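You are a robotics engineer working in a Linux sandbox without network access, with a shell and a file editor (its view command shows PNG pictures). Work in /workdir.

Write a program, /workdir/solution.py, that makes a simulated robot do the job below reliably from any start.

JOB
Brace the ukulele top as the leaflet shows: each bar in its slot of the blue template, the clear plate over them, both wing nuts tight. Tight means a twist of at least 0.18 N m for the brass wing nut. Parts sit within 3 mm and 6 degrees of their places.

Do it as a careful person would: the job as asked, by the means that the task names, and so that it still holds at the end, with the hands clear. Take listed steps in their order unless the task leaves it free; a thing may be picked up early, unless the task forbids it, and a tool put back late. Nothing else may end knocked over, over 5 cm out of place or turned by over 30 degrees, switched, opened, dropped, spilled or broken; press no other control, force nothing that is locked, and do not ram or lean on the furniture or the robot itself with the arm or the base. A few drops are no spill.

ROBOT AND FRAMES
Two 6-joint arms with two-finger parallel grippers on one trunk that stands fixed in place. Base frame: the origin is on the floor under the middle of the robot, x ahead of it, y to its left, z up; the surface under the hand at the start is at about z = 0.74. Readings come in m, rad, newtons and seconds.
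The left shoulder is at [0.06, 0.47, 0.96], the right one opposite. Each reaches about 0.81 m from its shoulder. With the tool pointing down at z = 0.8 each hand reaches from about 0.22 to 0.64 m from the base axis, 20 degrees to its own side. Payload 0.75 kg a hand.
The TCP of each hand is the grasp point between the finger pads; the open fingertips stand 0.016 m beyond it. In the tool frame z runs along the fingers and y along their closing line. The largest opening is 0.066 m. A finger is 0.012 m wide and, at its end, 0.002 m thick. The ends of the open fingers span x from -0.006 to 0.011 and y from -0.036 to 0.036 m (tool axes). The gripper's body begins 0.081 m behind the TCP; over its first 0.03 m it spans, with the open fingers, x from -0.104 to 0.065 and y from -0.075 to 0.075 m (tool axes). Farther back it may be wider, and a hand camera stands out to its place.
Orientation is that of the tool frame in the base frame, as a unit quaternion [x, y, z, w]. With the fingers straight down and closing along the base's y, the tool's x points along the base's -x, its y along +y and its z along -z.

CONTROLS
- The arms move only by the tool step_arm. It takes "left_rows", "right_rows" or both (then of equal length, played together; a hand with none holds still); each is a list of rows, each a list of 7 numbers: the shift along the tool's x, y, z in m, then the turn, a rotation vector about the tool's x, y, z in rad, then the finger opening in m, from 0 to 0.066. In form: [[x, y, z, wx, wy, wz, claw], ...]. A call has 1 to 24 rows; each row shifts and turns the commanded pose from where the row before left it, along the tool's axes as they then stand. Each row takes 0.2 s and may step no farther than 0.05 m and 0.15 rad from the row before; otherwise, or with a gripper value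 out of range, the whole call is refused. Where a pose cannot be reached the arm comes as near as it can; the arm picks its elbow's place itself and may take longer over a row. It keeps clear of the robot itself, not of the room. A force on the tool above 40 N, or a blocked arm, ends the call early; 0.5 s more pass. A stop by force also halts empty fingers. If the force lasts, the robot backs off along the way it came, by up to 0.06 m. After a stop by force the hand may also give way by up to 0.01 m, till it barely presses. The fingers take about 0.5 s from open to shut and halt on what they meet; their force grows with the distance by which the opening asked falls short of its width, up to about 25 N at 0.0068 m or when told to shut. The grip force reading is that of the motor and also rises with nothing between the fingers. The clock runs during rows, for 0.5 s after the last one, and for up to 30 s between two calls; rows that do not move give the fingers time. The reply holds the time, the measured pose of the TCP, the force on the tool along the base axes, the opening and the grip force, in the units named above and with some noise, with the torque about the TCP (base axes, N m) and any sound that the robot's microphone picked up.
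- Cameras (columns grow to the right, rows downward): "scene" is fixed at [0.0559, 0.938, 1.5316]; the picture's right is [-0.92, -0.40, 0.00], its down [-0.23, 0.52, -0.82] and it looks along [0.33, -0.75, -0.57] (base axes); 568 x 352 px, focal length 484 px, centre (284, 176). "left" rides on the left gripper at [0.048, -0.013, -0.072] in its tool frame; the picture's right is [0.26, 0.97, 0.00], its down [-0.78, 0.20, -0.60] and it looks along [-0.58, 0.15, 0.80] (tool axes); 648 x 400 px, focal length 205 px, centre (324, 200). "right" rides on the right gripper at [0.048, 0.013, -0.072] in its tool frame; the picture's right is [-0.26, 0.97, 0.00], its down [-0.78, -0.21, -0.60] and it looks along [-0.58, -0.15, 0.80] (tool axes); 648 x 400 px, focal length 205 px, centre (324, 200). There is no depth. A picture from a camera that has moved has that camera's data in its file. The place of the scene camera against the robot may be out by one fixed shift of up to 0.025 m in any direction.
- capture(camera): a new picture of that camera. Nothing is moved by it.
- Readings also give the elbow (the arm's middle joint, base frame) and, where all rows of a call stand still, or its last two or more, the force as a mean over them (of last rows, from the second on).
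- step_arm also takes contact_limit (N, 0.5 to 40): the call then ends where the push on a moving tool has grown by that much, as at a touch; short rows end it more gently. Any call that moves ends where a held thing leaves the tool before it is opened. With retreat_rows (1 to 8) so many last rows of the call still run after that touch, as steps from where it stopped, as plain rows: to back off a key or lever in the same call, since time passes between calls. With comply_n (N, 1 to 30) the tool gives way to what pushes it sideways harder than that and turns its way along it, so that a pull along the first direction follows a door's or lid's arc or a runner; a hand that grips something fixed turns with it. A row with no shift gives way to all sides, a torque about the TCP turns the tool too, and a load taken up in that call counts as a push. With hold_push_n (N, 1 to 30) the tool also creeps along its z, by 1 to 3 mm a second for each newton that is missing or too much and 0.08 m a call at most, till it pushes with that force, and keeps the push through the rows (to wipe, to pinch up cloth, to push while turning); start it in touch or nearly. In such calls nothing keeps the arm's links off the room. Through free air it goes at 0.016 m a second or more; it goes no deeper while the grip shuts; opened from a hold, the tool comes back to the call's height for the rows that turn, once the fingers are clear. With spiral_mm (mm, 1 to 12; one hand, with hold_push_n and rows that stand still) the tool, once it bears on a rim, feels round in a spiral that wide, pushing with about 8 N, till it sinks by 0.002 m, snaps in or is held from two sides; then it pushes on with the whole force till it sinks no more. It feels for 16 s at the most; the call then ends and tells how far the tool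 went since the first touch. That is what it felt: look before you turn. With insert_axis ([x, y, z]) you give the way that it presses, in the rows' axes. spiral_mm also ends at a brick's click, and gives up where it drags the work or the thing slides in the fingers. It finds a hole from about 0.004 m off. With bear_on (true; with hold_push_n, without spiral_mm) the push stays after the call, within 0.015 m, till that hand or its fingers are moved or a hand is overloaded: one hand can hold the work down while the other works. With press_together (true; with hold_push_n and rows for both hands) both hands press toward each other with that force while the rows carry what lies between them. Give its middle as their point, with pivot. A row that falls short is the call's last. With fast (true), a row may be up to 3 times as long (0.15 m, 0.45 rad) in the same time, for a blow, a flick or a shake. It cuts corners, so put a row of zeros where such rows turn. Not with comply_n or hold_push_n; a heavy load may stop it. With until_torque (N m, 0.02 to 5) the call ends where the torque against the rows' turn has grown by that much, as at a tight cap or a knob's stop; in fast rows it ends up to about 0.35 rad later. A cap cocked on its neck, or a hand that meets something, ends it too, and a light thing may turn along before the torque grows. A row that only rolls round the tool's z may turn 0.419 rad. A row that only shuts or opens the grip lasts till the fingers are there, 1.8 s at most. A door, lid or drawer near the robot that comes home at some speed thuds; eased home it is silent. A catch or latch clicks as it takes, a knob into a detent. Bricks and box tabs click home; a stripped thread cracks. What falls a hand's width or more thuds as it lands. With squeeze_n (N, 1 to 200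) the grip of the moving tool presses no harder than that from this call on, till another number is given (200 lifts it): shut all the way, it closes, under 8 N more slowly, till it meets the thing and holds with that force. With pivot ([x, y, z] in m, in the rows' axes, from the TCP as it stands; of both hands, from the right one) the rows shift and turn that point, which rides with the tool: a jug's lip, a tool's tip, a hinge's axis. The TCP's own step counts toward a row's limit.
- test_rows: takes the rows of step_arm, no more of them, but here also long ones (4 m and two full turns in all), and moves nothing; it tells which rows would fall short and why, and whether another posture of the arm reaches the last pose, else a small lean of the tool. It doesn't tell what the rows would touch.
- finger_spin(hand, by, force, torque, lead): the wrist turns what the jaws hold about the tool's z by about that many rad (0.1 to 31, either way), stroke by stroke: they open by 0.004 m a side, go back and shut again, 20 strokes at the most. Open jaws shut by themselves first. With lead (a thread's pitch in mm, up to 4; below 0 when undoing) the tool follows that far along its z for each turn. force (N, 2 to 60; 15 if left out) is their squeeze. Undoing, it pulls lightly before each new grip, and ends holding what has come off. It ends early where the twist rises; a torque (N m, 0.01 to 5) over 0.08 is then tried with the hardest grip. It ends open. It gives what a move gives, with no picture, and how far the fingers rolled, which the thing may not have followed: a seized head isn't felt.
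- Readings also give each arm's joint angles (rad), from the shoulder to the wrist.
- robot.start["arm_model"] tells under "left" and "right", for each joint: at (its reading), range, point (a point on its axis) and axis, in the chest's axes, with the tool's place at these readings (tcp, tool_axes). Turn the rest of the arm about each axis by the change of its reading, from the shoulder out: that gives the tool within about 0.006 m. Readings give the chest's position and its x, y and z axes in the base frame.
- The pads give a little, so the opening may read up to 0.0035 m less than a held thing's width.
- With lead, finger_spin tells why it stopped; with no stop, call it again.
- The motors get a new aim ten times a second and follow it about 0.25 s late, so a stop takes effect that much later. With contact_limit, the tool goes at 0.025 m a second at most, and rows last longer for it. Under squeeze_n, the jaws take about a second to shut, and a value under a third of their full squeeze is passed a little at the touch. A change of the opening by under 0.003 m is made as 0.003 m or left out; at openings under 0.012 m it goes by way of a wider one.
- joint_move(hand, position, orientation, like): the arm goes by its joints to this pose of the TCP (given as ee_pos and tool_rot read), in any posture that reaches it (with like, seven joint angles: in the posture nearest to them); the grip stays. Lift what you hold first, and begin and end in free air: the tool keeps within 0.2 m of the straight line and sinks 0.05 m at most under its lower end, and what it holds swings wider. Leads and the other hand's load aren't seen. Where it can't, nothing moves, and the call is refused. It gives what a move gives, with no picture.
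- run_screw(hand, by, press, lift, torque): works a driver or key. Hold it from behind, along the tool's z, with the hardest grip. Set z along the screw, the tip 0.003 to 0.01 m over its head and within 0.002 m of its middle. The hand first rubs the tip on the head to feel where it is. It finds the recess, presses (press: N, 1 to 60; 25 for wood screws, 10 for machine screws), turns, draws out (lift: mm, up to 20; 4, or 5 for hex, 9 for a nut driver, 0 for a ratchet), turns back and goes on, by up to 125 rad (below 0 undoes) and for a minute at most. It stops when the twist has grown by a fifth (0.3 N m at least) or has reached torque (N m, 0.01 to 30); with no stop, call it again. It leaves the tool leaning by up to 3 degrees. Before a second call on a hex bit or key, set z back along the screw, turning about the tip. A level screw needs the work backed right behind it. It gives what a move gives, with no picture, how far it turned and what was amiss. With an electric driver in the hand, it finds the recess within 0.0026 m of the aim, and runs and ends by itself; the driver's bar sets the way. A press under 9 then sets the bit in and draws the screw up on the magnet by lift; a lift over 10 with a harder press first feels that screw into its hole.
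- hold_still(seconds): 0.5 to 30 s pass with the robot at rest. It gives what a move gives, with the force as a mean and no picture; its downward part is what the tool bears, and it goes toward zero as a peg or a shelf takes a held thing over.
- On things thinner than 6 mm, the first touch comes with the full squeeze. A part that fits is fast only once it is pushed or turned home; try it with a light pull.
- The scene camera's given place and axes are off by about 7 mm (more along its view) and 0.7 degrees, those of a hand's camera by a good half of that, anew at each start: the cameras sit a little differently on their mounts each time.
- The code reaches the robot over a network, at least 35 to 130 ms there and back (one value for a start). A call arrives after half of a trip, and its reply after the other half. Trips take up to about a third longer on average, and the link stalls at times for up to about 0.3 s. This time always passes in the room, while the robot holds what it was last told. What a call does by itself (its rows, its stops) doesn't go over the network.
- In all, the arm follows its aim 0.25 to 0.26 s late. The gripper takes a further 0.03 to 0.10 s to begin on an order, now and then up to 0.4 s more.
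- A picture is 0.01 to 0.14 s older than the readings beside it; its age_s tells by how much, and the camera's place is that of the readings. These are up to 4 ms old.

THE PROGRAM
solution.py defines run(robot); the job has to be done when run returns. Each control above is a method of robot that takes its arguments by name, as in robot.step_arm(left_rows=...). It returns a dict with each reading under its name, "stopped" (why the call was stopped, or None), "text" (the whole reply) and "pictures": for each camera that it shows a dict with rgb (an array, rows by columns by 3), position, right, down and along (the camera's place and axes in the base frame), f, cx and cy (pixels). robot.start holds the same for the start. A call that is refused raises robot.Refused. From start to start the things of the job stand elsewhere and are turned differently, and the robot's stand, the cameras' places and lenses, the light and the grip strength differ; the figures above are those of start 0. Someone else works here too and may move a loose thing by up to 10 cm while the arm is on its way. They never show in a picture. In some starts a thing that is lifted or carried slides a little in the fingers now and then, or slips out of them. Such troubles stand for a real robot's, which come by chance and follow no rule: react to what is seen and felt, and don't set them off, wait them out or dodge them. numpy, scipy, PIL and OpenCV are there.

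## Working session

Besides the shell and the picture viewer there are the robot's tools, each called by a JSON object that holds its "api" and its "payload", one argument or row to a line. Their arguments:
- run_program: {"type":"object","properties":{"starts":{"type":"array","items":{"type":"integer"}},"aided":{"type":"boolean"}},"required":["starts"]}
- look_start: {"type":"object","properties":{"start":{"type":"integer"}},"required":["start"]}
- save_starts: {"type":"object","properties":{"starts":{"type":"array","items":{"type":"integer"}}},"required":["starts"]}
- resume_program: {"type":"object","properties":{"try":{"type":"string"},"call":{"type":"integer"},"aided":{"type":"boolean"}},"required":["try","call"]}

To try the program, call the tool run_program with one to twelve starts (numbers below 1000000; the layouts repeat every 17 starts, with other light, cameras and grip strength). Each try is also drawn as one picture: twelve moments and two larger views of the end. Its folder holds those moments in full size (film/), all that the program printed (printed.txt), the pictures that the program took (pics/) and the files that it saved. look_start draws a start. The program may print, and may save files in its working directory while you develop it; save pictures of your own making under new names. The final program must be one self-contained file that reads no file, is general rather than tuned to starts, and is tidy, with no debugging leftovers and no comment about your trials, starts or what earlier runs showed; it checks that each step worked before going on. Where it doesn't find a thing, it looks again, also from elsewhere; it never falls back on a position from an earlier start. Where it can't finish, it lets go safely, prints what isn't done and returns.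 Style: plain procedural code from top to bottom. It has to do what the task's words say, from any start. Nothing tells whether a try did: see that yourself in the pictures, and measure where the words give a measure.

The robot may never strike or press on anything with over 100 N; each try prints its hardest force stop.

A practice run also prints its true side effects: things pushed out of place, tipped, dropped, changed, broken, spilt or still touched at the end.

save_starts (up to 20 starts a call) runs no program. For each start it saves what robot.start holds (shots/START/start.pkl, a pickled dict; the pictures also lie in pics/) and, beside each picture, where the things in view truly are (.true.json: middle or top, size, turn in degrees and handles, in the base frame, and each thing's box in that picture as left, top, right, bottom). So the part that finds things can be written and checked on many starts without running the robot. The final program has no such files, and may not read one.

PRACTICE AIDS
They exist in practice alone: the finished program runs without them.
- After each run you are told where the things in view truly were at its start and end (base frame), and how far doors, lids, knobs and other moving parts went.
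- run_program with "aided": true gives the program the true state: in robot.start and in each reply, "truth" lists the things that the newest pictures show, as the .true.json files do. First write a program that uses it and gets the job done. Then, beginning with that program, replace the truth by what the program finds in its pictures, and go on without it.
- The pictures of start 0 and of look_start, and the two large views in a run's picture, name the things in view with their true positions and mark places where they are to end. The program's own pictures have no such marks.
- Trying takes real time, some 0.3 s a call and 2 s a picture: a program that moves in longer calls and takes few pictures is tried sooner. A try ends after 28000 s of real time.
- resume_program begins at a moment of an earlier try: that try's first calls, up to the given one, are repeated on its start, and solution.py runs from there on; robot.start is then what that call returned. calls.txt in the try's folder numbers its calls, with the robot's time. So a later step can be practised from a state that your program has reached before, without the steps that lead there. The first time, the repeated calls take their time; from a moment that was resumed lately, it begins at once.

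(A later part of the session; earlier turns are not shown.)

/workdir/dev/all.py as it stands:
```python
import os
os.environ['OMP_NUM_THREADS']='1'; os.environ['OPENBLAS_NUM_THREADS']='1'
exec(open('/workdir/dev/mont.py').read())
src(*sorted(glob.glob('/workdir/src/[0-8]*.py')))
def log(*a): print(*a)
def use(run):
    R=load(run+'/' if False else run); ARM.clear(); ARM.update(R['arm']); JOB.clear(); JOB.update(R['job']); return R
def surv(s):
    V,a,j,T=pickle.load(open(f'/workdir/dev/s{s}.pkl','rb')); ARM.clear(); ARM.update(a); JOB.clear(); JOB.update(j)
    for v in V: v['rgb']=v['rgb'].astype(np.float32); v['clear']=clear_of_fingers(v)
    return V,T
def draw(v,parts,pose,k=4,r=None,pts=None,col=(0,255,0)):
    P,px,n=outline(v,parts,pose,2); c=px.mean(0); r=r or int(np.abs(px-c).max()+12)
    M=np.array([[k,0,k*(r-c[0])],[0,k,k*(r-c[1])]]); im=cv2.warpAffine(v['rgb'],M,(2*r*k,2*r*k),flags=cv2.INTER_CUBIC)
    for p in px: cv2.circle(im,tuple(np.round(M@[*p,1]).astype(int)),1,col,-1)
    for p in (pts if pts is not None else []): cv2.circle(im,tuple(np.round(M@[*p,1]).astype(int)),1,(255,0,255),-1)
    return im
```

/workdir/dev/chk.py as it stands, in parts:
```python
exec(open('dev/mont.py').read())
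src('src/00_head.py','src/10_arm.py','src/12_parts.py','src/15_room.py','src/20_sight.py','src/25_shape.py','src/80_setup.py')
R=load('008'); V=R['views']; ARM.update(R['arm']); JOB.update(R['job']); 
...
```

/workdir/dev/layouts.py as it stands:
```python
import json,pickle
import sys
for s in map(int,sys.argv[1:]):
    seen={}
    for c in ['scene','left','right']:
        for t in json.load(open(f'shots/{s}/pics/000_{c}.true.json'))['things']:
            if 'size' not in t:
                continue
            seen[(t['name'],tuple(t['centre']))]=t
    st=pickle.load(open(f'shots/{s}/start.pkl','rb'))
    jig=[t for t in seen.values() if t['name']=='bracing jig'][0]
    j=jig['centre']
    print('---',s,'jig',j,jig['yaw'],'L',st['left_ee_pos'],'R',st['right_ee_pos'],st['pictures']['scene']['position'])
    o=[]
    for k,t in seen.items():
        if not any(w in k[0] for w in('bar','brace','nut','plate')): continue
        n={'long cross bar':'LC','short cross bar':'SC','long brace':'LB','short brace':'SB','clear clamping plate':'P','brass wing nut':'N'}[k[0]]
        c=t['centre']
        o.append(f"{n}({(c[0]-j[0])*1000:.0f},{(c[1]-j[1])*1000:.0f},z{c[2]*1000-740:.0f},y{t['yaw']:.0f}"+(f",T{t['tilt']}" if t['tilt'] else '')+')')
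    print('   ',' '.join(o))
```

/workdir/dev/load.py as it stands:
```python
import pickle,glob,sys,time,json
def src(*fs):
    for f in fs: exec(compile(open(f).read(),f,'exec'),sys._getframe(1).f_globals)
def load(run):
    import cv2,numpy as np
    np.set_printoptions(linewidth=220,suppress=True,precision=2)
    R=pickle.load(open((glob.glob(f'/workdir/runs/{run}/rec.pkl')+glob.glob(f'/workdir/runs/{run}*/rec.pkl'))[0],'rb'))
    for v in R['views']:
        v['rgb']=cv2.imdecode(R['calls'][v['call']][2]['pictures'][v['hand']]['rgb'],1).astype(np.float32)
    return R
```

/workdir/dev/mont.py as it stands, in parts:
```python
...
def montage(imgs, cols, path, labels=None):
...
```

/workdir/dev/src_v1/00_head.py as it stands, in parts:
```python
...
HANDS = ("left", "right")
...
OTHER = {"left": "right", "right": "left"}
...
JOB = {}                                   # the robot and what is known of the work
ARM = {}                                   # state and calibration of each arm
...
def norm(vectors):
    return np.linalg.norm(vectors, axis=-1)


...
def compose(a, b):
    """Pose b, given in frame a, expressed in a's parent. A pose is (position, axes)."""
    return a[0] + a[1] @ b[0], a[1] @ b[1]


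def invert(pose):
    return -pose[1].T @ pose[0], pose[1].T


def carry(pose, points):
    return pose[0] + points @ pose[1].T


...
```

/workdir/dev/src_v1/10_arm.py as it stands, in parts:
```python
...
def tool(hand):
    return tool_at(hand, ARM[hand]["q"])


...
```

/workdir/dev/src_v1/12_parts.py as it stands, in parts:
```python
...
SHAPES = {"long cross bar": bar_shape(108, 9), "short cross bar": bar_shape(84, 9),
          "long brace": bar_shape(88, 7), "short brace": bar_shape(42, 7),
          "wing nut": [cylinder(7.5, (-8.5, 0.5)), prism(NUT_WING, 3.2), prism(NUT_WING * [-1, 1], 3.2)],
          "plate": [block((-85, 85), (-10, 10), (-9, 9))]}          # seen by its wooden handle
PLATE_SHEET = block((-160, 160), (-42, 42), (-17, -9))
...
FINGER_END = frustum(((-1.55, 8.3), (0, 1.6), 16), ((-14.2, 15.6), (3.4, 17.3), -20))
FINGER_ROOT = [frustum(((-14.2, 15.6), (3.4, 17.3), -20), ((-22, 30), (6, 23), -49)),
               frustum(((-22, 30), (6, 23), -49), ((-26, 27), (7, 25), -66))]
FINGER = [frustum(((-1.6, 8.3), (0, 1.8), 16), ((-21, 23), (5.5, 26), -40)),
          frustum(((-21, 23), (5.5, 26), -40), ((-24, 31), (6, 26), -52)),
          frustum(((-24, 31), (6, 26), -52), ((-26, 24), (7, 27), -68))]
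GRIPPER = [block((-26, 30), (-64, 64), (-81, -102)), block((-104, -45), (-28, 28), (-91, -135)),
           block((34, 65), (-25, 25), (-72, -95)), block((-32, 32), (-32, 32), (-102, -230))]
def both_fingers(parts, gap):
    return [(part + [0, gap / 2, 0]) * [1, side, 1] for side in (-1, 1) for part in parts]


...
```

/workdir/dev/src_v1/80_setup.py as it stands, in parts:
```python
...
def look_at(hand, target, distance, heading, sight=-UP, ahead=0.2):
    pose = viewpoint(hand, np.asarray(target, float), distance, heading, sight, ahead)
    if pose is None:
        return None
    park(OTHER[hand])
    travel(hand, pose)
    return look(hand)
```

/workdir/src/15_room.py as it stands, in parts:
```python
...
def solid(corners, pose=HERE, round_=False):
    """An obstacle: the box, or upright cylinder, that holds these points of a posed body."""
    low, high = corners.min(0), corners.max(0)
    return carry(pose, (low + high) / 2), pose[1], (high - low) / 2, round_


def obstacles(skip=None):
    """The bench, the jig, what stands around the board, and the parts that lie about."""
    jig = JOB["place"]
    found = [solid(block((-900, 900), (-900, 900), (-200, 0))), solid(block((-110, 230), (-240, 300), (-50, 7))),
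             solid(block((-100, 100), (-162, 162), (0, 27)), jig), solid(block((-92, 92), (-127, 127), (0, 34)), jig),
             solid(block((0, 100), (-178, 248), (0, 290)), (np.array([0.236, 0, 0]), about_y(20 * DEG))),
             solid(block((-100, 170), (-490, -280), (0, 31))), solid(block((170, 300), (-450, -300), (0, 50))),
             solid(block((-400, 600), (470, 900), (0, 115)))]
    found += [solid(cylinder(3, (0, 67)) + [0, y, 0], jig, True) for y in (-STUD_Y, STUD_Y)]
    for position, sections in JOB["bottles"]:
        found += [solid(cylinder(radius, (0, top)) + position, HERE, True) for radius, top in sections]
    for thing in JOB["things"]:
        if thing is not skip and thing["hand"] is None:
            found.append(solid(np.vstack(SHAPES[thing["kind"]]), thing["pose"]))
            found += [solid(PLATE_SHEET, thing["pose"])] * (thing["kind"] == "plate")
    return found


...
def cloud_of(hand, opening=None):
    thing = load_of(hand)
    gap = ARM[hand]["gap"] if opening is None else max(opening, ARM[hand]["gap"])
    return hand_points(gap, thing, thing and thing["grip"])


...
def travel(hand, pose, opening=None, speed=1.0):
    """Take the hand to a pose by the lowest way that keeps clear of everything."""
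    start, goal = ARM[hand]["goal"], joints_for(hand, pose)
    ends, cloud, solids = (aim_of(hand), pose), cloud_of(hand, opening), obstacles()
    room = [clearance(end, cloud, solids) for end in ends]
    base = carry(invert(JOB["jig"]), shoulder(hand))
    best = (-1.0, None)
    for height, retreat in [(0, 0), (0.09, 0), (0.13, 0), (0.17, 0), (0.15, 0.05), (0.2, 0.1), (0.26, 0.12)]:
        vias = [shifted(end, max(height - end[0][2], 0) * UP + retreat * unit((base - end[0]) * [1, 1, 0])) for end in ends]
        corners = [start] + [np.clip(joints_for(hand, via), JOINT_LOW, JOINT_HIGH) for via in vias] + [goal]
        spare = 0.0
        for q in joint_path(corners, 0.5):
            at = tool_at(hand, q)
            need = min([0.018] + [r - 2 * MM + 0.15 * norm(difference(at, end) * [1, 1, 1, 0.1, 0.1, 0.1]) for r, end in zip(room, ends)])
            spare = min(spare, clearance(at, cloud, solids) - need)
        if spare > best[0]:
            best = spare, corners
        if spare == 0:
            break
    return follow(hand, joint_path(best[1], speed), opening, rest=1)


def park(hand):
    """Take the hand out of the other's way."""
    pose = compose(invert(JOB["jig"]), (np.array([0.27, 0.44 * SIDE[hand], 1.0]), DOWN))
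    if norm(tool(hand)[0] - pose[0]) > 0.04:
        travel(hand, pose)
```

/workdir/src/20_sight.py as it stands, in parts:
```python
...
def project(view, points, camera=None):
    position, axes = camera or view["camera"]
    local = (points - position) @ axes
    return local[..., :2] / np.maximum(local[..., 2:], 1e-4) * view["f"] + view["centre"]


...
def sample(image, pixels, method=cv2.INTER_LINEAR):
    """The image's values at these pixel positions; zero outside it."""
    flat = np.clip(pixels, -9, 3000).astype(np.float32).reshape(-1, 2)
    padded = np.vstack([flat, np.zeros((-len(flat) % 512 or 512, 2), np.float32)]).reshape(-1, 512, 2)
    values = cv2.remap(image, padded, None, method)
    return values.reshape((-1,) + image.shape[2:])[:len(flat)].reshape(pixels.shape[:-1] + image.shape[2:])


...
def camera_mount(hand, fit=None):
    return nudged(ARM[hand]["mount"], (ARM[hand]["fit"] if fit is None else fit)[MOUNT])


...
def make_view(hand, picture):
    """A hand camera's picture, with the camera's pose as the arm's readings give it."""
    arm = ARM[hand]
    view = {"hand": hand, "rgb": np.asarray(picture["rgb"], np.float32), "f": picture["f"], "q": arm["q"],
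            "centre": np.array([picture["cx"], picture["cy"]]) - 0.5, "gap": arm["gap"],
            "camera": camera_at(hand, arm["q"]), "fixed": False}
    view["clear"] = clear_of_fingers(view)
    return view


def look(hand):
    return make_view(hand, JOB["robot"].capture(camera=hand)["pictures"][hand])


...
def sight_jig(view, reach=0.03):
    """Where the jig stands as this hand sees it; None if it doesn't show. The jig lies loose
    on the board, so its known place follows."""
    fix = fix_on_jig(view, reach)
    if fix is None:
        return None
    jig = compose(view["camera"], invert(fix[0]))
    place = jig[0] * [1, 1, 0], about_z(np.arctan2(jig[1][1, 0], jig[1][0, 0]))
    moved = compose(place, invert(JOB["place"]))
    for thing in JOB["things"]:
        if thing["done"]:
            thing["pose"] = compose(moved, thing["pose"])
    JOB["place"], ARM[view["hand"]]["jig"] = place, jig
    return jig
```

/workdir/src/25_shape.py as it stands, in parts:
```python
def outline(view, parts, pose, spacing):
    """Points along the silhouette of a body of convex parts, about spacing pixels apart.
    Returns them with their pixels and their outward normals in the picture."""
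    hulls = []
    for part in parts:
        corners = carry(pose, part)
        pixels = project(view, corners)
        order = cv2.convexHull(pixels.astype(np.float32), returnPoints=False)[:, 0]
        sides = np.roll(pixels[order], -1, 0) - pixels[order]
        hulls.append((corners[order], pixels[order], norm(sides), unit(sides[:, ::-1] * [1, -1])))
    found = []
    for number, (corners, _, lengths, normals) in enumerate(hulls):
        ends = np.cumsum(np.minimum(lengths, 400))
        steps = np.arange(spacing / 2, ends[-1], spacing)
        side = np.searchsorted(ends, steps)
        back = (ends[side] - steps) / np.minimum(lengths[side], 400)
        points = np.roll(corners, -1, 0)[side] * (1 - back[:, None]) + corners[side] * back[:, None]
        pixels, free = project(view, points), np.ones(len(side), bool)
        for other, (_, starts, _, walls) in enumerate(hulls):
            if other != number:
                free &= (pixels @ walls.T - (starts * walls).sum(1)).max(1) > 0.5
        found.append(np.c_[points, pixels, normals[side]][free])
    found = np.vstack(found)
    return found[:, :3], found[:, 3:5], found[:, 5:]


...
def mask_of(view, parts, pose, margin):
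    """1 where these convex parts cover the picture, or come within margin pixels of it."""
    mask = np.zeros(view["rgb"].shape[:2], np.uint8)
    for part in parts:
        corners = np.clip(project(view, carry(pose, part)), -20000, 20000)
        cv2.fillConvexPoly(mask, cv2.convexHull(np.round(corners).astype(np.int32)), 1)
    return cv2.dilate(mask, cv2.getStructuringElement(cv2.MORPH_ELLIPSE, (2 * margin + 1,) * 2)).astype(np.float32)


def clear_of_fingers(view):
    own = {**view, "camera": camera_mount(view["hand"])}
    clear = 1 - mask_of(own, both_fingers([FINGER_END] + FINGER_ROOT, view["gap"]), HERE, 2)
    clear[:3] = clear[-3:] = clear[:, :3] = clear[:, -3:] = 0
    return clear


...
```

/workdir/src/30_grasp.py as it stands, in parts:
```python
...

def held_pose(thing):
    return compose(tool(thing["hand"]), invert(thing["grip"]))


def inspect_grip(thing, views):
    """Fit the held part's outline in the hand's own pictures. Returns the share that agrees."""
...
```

View /workdir/start0/pics/000_scene.png

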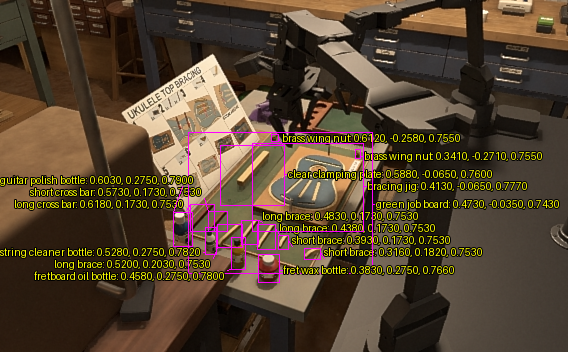

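```bash
cd /workdir && python3 dev/layouts.py 0 1 2 3 4 5 6 7 8 9 10 11 12 13 14 15 16 2>&1 | cut -c1-400; cat dev/mont.py dev/exp3.py; ls runs | tail -30
```

```text
--- 0 jig [0.413, -0.065, 0.777] -90.0 L [0.3485, 0.23, 1.0877] R [0.3357, -0.1072, 0.9965] [0.0559 0.938  1.5316]
    LC(205,238,z13,y-90) SC(160,238,z13,y-90) LB(107,268,z13,y81) LB(70,238,z13,y-90) LB(25,238,z13,y-90) SB(-20,238,z13,y-90) SB(-97,247,z13,y59) P(175,0,z20,y-90) N(-72,-206,z15,y-61) N(199,-193,z15,y76)
--- 1 jig [0.463, -0.015, 0.777] -90.0 L [0.3487, 0.2298, 1.024] R [0.3456, -0.067, 0.9888] [0.1472 0.7853 1.7712]
    LC(205,238,z13,y-90) SC(160,238,z13,y-90) LB(115,238,z13,y-90) LB(70,238,z13,y-90) LB(4,214,z13,y180) SB(-28,273,z13,y9) SB(-102,298,z13,y-136,T14) P(175,0,z20,y-90) N(124,-263,z6,y-24,T125) N(-74,-233,z15,y15)
--- 2 jig [0.463, 0.085, 0.777] -90.0 L [0.3557, 0.3884, 1.0143] R [0.3528, -0.0057, 0.9934] [-0.0617  0.8199  1.7174]
    LC(-9,244,z13,y-89) SC(167,219,z13,y83) LB(92,276,z13,y-179) LB(106,312,z3,y-4,T90) LB(25,238,z13,y-90) SB(-98,291,z13,y-54) SB(-60,257,z13,y85) P(175,0,z20,y-90) N(177,-219,z15,y95) N(-51,-215,z15,y-48)
--- 3 jig [0.313, 0.135, 0.777] -90.0 L [0.3196, 0.3674, 1.0705] R [0.3522, 0.0031, 0.9624] [-0.2506  1.2133  1.9248]
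    LC(164,256,z13,y-118) SC(-108,314,z11,y-95,T10) LB(115,238,z13,y-90) LB(70,238,z13,y-90) LB(25,238,z13,y-90) SB(-91,188,z13,y179) SB(-5,236,z13,y89) P(175,0,z20,y-90) N(153,-195,z15,y-11) N(0,-220,z15,y-93)
--- 4 jig [0.413, -0.115, 0.777] -90.0 L [0.3613, 0.2091, 1.0582] R [0.3245, -0.138, 1.0313] [ 0.2248 -0.6873  1.4914]
    LC(205,238,z13,y-90) SC(251,290,z4,y76,T90) LB(109,265,z13,y101) LB(70,238,z13,y-90) LB(-103,294,z13,y110) SB(-20,238,z13,y-90) SB(-61,228,z13,y-100) P(175,0,z20,y-90) N(-51,-194,z15,y21) N(65,-224,z15,y27)
--- 5 jig [0.413, -0.015, 0.777] -90.0 L [0.3134, 0.1637, 1.067] R [0.2826, -0.0562, 1.0479] [0.231 0.725 1.339]
    LC(205,238,z13,y-90) SC(23,229,z13,y86) LB(134,234,z13,y28) LB(70,238,z13,y-90) LB(-21,256,z13,y109) SB(-105,309,z11,y75,T13) SB(-125,-6,z6,y-83) P(175,0,z20,y-90) N(-70,-198,z15,y-33) N(57,-262,z6,y-179,T125)
--- 6 jig [0.313, 0.035, 0.777] -90.0 L [0.4138, 0.4083, 1.0838] R [0.3523, 0.0062, 0.9626] [-0.2889 -0.6699  2.1406]
    LC(205,238,z13,y-90) SC(160,238,z13,y-90) LB(143,305,z7,y180,T125) LB(70,238,z13,y-90) LB(-18,282,z13,y173) SB(129,198,z13,y-86) P(175,0,z20,y-90) N(-14,-261,z6,y-176,T125) N(-67,-223,z15,y54)
--- 7 jig [0.413, -0.015, 0.777] -90.0 L [0.3713, 0.2566, 1.054] R [0.3479, -0.0553, 0.9635] [0.1181 0.6503 1.89  ]
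    LC(205,238,z13,y-90) SC(-4,238,z13,y162) LB(115,238,z13,y-90) LB(61,249,z13,y88) LB(-132,252,z6,y105,T180) SB(-34,185,z13,y11) SB(-2,278,z13,y-173) P(175,0,z20,y-90) N(169,-232,z15,y-74)
--- 8 jig [0.363, -0.065, 0.777] -90.0 L [0.3658, 0.2012, 0.9909] R [0.2793, -0.0714, 1.0439] [0.1864 0.5801 1.4089]
    LC(205,238,z13,y-90) SC(160,238,z13,y-90) LB(131,223,z13,y87) LB(79,253,z13,y79) LB(25,238,z13,y-90) SB(-79,288,z13,y-163) SB(-20,240,z13,y162) P(175,0,z20,y-90) N(11,-210,z15,y-136) N(-91,-250,z10,y68,T17)
--- 9 jig [0.463, 0.085, 0.777] -90.0 L [0.4251, 0.3982, 1.0674] R [0.2872, -0.0239, 1.042] [ 0.1083 -0.8642  1.5605]
    LC(205,238,z13,y-90) SC(160,238,z13,y-90) LB(115,238,z13,y-90) LB(70,238,z13,y-90) LB(8,254,z13,y89) SB(-121,282,z10,y52,T14) SB(-124,198,z6,y-92) P(175,0,z20,y-90) N(176,-259,z6,y180,T125) N(-32,-229,z15,y136)
--- 10 jig [0.313, 0.135, 0.777] -90.0 L [0.3824, 0.4346, 1.0209] R [0.2843, 0.0483, 0.9626] [-0.8375 -0.9724  2.2688]
    LC(205,238,z13,y-90) SC(160,238,z13,y-90) LB(115,238,z13,y-90) LB(-8,237,z13,y-103) LB(25,238,z13,y-90) P(175,0,z20,y-90) N(-58,-233,z15,y-114) N(129,-229,z15,y91)
--- 11 jig [0.463, -0.015, 0.777] -90.0 L [0.3504, 0.2259, 1.0791] R [0.3501, -0.0342, 1.0054] [0.093  1.0169 1.5337]
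    LC(202,307,z4,y-179,T90) SC(160,238,z13,y-90) LB(115,238,z13,y-90) LB(70,238,z13,y-90) LB(32,261,z13,y96) SB(-27,229,z13,y-139) SB(-106,298,z13,y-160,T14) P(175,0,z20,y-90) N(31,-217,z15,y-160) N(131,-228,z15,y-155)
--- 12 jig [0.363, 0.085, 0.777] -90.0 L [0.3364, 0.3355, 0.994] R [0.3517, 0.0166, 0.9583] [-0.2181 -0.6368  2.205 ]
    LC(205,238,z13,y-90) SC(160,238,z13,y-90) LB(125,220,z13,y76) LB(70,238,z13,y-90) LB(-75,232,z13,y75) SB(4,236,z13,y-168) SB(48,255,z13,y-92) P(175,0,z20,y-90) N(153,-238,z15,y-4,T14) N(45,-215,z15,y28)
--- 13 jig [0.363, -0.015, 0.777] -90.0 L [0.4102, 0.3137, 1.0451] R [0.3519, -0.0093, 0.9634] [ 0.1873 -0.65    1.4473]
    LC(205,238,z13,y-90) SC(94,247,z13,y86) LB(254,328,z6,y-67) LB(53,221,z13,y92) LB(25,238,z13,y-90) SB(-42,280,z13,y121) P(175,0,z20,y-90) N(-28,-260,z6,y0,T125) N(-90,-252,z7,y-1,T90)
--- 14 jig [0.413, 0.085, 0.777] -90.0 L [0.291, 0.3703, 1.0396] R [0.2874, 0.019, 0.9631] [ 0.0778 -0.5884  1.8729]
    LC(205,238,z13,y-90) SC(160,238,z13,y-90) LB(115,238,z13,y-90) LB(70,238,z13,y-90) LB(25,238,z13,y-90) SB(-20,279,z13,y166) SB(-116,279,z11,y-161,T14) P(175,0,z20,y-90) N(201,-255,z7,y-174,T90) N(-77,-235,z15,y-21)
--- 15 jig [0.413, -0.015, 0.777] -90.0 L [0.3481, 0.2316, 1.0588] R [0.3512, -0.016, 0.9628] [-0.0638  0.9267  1.543 ]
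    LC(205,238,z13,y-90) SC(160,238,z13,y-90) LB(115,238,z13,y-90) LB(70,238,z13,y-90) LB(25,238,z13,y-90) SB(-20,238,z13,y-90) SB(-90,315,z10,y-76,T10) P(175,0,z20,y-90) N(-87,-220,z15,y-76) N(-1,-218,z15,y-131)
--- 16 jig [0.463, 0.085, 0.777] -90.0 L [0.3615, 0.4155, 1.0193] R [0.352, 0.014, 0.9624] [-0.2176  1.3434  1.6997]
    LC(205,238,z13,y-90) SC(160,238,z13,y-90) LB(115,238,z13,y-90) LB(93,261,z13,y-92) LB(25,238,z13,y-90) SB(-74,281,z13,y134) SB(-112,240,z12,y166,T17) P(175,0,z20,y-90) N(139,-254,z7,y-176,T90) N(-79,-234,z15,y-73)
exec(open('/workdir/dev/load.py').read())
import cv2, numpy as np
def montage(imgs, cols, path, labels=None):
    h=max(i.shape[0] for i in imgs); w=max(i.shape[1] for i in imgs)
    rows=(len(imgs)+cols-1)//cols
    M=np.zeros((rows*h,cols*w,3),np.uint8)
    for k,i in enumerate(imgs):
        i=np.clip(i,0,255).astype(np.uint8).copy()
        if labels: cv2.putText(i,str(labels[k]),(4,14),0,0.45,(255,255,0),1)
        M[k//cols*h:k//cols*h+i.shape[0],k%cols*w:k%cols*w+i.shape[1]]=i
    cv2.imwrite(path,M[...,::-1])
def run(robot):
    begin(robot); locate_jig()
    for h in HANDS:
        p = (np.array([0.27, 0.44 * SIDE[h], 1.0]), DOWN)
        travel(h, compose(invert(JOB["jig"]), p))
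        note(robot.joint_move(hand=h, position=list(map(float, p[0])), orientation=[0.0, 1.0, 0.0, 0.0]))
        log("jm", h, (inverse(h, p) - ARM[h]["q"]) * 1000)
        take_over(h); ARM[h].update(command=p, goal=inverse(h, p))
    for h in ("right", "left"):
        DEV["tag"] = "calib"; learn_arm(h); DEV["tag"] = "survey"
        s = SIDE[h]
        T = [(-0.09, 0.255), (0.05, 0.255), (0.19, 0.265)] if s > 0 else [(-0.04, -0.225), (0.14, -0.225)]
        for x, y in T: look_at(h, (x, y, 0.01), 0.21, -s * np.pi / 2)
        for x, y in T[::-1]: look_at(h, (x, y, 0.01), 0.19, 0)
        for y in ((0.04, 0.1) if s > 0 else (-0.09, -0.02)):
            g = (np.array([0.0, y, 0.085]), about_z(-s * np.pi / 2 if s > 0 else 0) @ DOWN)
            if not reachable(h, g): continue
            travel(h, shifted(g, 0.015 * UP))
            for i in range(4):
                e = approach(h, g, 0.015 * UP); log("appr", h, e * 1000, ARM[h]["trim"] * 1000, ARM[h]["way"])
        park(h)
005_start5
006_start0
007_start0
008_start0
009_start0
009_start5
010_start1
010_start11
010_start13
010_start14
010_start16
010_start2
010_start4
010_start5
010_start6
010_start7
010_start8
010_start9
011_start10
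012_start10
013_start10
013_start12
013_start20
013_start27
013_start29
013_start3
014_start10
014_start12
014_start27
014_start3
```

```bash
cd /workdir && cat dev/load.py && cat > dev/t1.py <<'E'
exec(open('/workdir/dev/all.py').read())
ims=[]
for s in (1,4,6,9):
    V,T=surv(s)
    for name,P in (('hole+',[0.175,0.146,0.015]),('hole-',[0.175,-0.146,0.015]),('stud+',[0,0.146,0.06]),('stud-',[0,-0.146,0.06])):
        P=np.array(P); c=[]
        for v in V:
            px=project(v,P)
            if sample(v['clear'],px[None])[0]>0.99: c.append((norm(P-v['camera'][0]),px,v))
        d,px,v=min(c,key=lambda x:x[0]); k=4; r=36
        M=np.array([[k,0,k*(r-px[0])],[0,k,k*(r-px[1])]]); ims.append(cv2.warpAffine(v['rgb'],M,(2*r*k,2*r*k),flags=cv2.INTER_CUBIC)); print(s,name,d)
montage(ims,4,'/workdir/v/a.png')
E
python3 dev/t1.py | tr '\n' ';'
```

```text
import pickle,glob,sys,time,json
def src(*fs):
    for f in fs: exec(compile(open(f).read(),f,'exec'),sys._getframe(1).f_globals)
def load(run):
    import cv2,numpy as np
    np.set_printoptions(linewidth=220,suppress=True,precision=2)
    R=pickle.load(open((glob.glob(f'/workdir/runs/{run}/rec.pkl')+glob.glob(f'/workdir/runs/{run}*/rec.pkl'))[0],'rb'))
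    for v in R['views']:
        v['rgb']=cv2.imdecode(R['calls'][v['call']][2]['pictures'][v['hand']]['rgb'],1).astype(np.float32)
    return R
1 hole+ 0.2655145989383044;1 hole- 0.21373487294050125;1 stud+ 0.14813399603382263;1 stud- 0.12852009643026155;4 hole+ 0.2519117379448456;4 hole- 0.1912765190086181;4 stud+ 0.146891541955151;4 stud- 0.14374601050155036;6 hole+ 0.23686294587410772;6 hole- 0.1919197616694133;6 stud+ 0.1680251371666335;6 stud- 0.1554864906813011;9 hole+ 0.19375037940141698;9 hole- 0.20527693574828412;9 stud+ 0.14978081288677175;9 stud- 0.15726379450431344;
```

View /workdir/v/a.png

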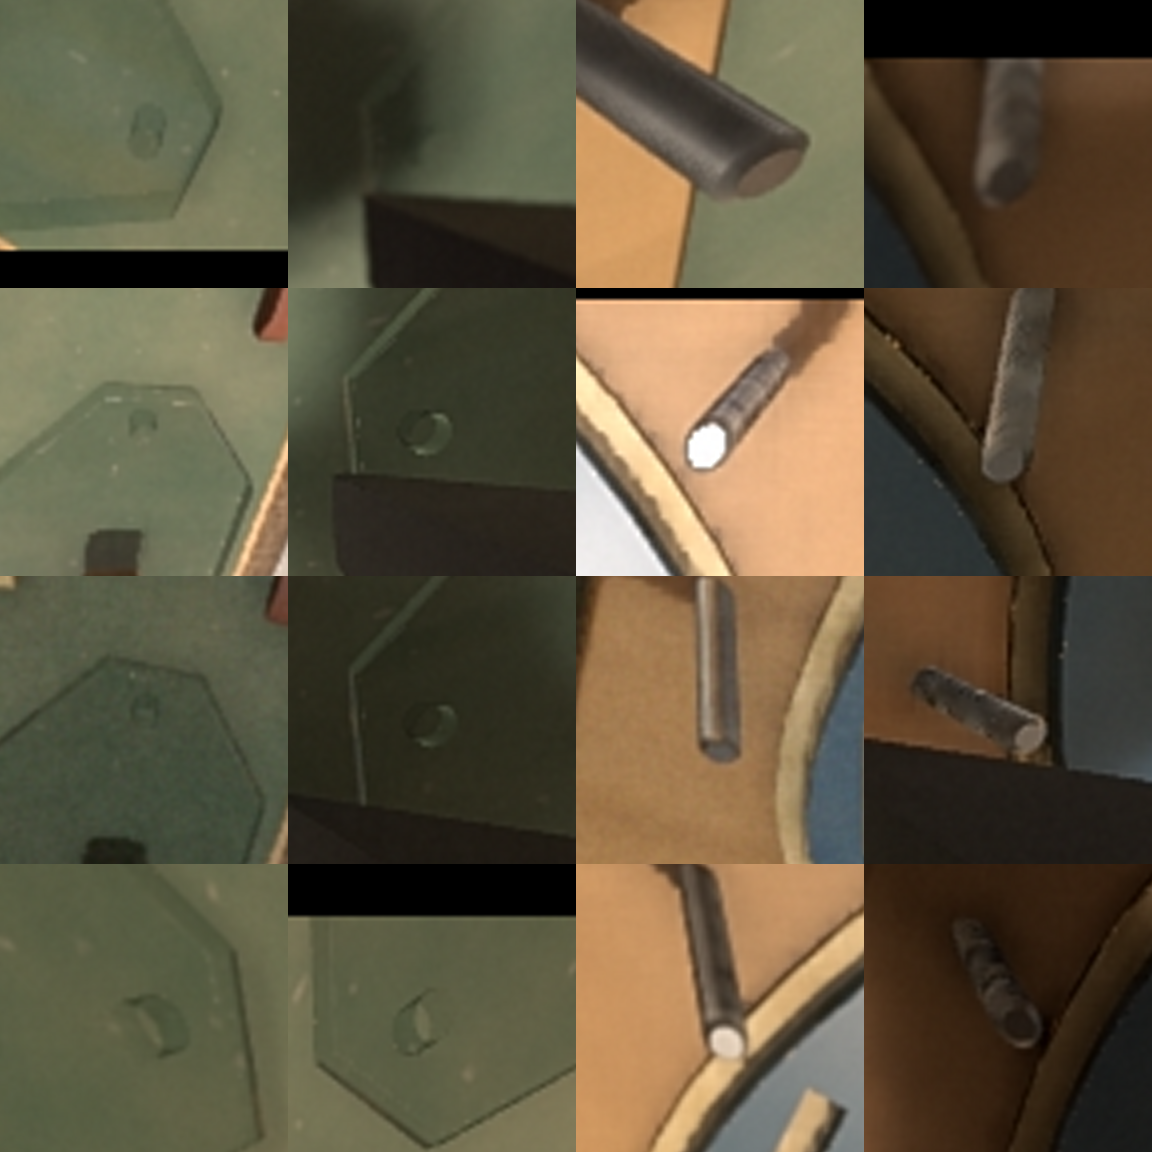

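```bash
cd /workdir && python3 - <<'E'
import re
p='src/15_room.py'; s=open(p).read()
s=s.replace('''def obstacles(skip=None):
    """The bench, the jig, what stands around the board, and the parts that lie about."""
    jig = JOB["place"]''','''def obstacles(hand, skip=None):
    """The bench, the jig, what stands around the board, the parts that lie about, and the other hand."""
    jig = JOB["place"]''')
s=s.replace('''    for thing in JOB["things"]:
        if thing is not skip and thing["hand"] is None:
            found.append(solid(np.vstack(SHAPES[thing["kind"]]), thing["pose"]))
            found += [solid(PLATE_SHEET, thing["pose"])] * (thing["kind"] == "plate")
    return found
''','''    for thing in JOB["things"]:
        if thing["hand"] != hand:
            found += [solid(np.vstack(SHAPES[thing["kind"]]), pose_of(thing))] * (thing is not skip)
            found += [solid(PLATE_SHEET, pose_of(thing))] * (thing["kind"] == "plate")
    other = tool(OTHER[hand])
    return found + [solid(part, other) for part in both_fingers(FINGER, ARM[OTHER[hand]]["gap"]) + GRIPPER]


def pose_of(thing):
    return compose(tool(thing["hand"]), invert(thing["grip"])) if thing["hand"] else thing["pose"]
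''')
s=s.replace("cloud_of(hand, opening), obstacles()","cloud_of(hand, opening), obstacles(hand)")
open(p,'w').write(s)
p='src/80_setup.py'; s=open(p).read()
s=s.replace("obstacles()","obstacles(hand)")
s=s.replace("    park(OTHER[hand])\n    travel(hand, pose)\n    return look(hand)","    travel(hand, pose)\n    return look(hand)")
open(p,'w').write(s)
p='src/20_sight.py'; s=open(p).read()
s=s.replace('''    view["clear"] = clear_of_fingers(view)
    return view
''','''    other = both_fingers(FINGER, ARM[OTHER[hand]]["gap"]) + GRIPPER
    view["clear"] = clear_of_fingers(view) * (1 - mask_of(view, other, tool(OTHER[hand]), 3))
    return view
''')
open(p,'w').write(s)
p='src/25_shape.py'; s=open(p).read()
s=s.replace('''        corners = np.clip(project(view, carry(pose, part)), -20000, 20000)
        cv2.fillConvexPoly(mask, cv2.convexHull(np.round(corners).astype(np.int32)), 1)
''','''        corners = carry(pose, part)
        if ((corners - view["camera"][0]) @ view["camera"][1][:, 2]).min() > 0:
            pixels = np.clip(project(view, corners), -20000, 20000)
            cv2.fillConvexPoly(mask, cv2.convexHull(np.round(pixels).astype(np.int32)), 1)
''')
open(p,'w').write(s)
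p='src/30_grasp.py'; s=open(p).read()
s=s.replace('''def held_pose(thing):
    return compose(tool(thing["hand"]), invert(thing["grip"]))


''','')
open(p,'w').write(s)
E
sed -i 's/held_pose/pose_of/g' dev/common.py
cat > dev/t2.py <<'E'
exec(open('/workdir/dev/all.py').read())
V,T=surv(1)
for h in HANDS: print(h, ARM[h]['fit'][:6]*57.3, np.array([j['range'] for j in pickle.load(open('/workdir/shots/0/start.pkl','rb'))['arm_model'][h]['joints']]) if 'joints' in pickle.load(open('/workdir/shots/0/start.pkl','rb'))['arm_model'][h] else pickle.load(open('/workdir/shots/0/start.pkl','rb'))['arm_model'][h])
for v in V: 
    own={**v,'camera':camera_mount(v['hand'])}
    m=[((np.vstack([p])-own['camera'][0])@own['camera'][1][:,2]).min() for p in both_fingers([FINGER_END]+FINGER_ROOT,v['gap'])]
print(m)
E
python3 dev/t2.py
```

```text
left [-1.82894500e-06 -1.19935030e-02 -8.88028243e-02 -1.49227411e+00
  5.88486672e-03  2.12577005e+00] {'at': [0.69307, 0.06877, 0.0, 1.39452, 0.00105, 1.69419, 0.69028], 'range': [[-3.05433, 3.05433], [-1.81514, 1.22173], [0.0, 0.0], [0.03491, 3.10669], [-3.05433, 3.05433], [-1.8326, 2.19911], [-3.05433, 3.05433]], 'point': [[0.06, 0.47, -0.0481], [0.06, 0.47, 0.0], [0.06, 0.47, 0.0], [0.1216, 0.4189, 0.2952], [0.2745, 0.2918, 0.3167], [0.351, 0.2283, 0.3274], [0.3496, 0.2293, 0.2227]], 'axis': [[0.0, 0.0, -1.0], [0.639, 0.7692, 0.0], [0.0, 0.0, 0.0], [0.639, 0.7692, 0.0], [-0.7648, 0.6353, -0.1073], [0.639, 0.7692, -0.0011], [0.0129, -0.0093, 0.9999]], 'slides': [False, False, False, False, False, False, False], 'tcp': [0.3485, 0.2301, 0.1277], 'tool_axes': [[-0.9999, 0.0022, 0.0121], [0.0023, 1.0, 0.0092], [-0.0121, 0.0093, -0.9999]]}
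right [ 1.77378483e-05 -1.37358446e-01 -1.54245955e-01 -4.62702262e+00
 -1.37324845e+00  3.68682046e+00] {'at': [0.92136, 0.35378, 0.0, 1.2987, -0.00017, 1.50552, 0.9156], 'range': [[-3.05433, 3.05433], [-1.81514, 1.22173], [0.0, 0.0], [0.03491, 3.10669], [-3.05433, 3.05433], [-1.8326, 2.19911], [-3.05433, 3.05433]], 'point': [[0.06, -0.47, -0.048], [0.06, -0.47, 0.0], [0.06, -0.47, 0.0], [0.1566, -0.3427, 0.2608], [0.2772, -0.184, 0.2445], [0.3374, -0.1046, 0.2363], [0.3364, -0.106, 0.1316]], 'axis': [[0.0, 0.0, 1.0], [-0.7964, 0.6047, 0.0], [0.0, 0.0, 0.0], [-0.7964, 0.6047, 0.0], [0.6027, 0.7938, -0.0815], [-0.7964, 0.6047, -0.0003], [-0.0096, -0.0131, -0.9999]], 'slides': [False, False, False, False, False, False, False], 'tcp': [0.3356, -0.1072, 0.0366], 'tool_axes': [[-0.9999, -0.0049, 0.0089], [-0.005, 0.9999, -0.0131], [-0.0088, -0.0131, -0.9999]]}
[np.float64(0.05872843976595978), np.float64(0.026277517997852023), np.float64(0.014052381400510355), np.float64(0.07188398270047143), np.float64(0.040691021835087715), np.float64(0.02892056990138124)]
```

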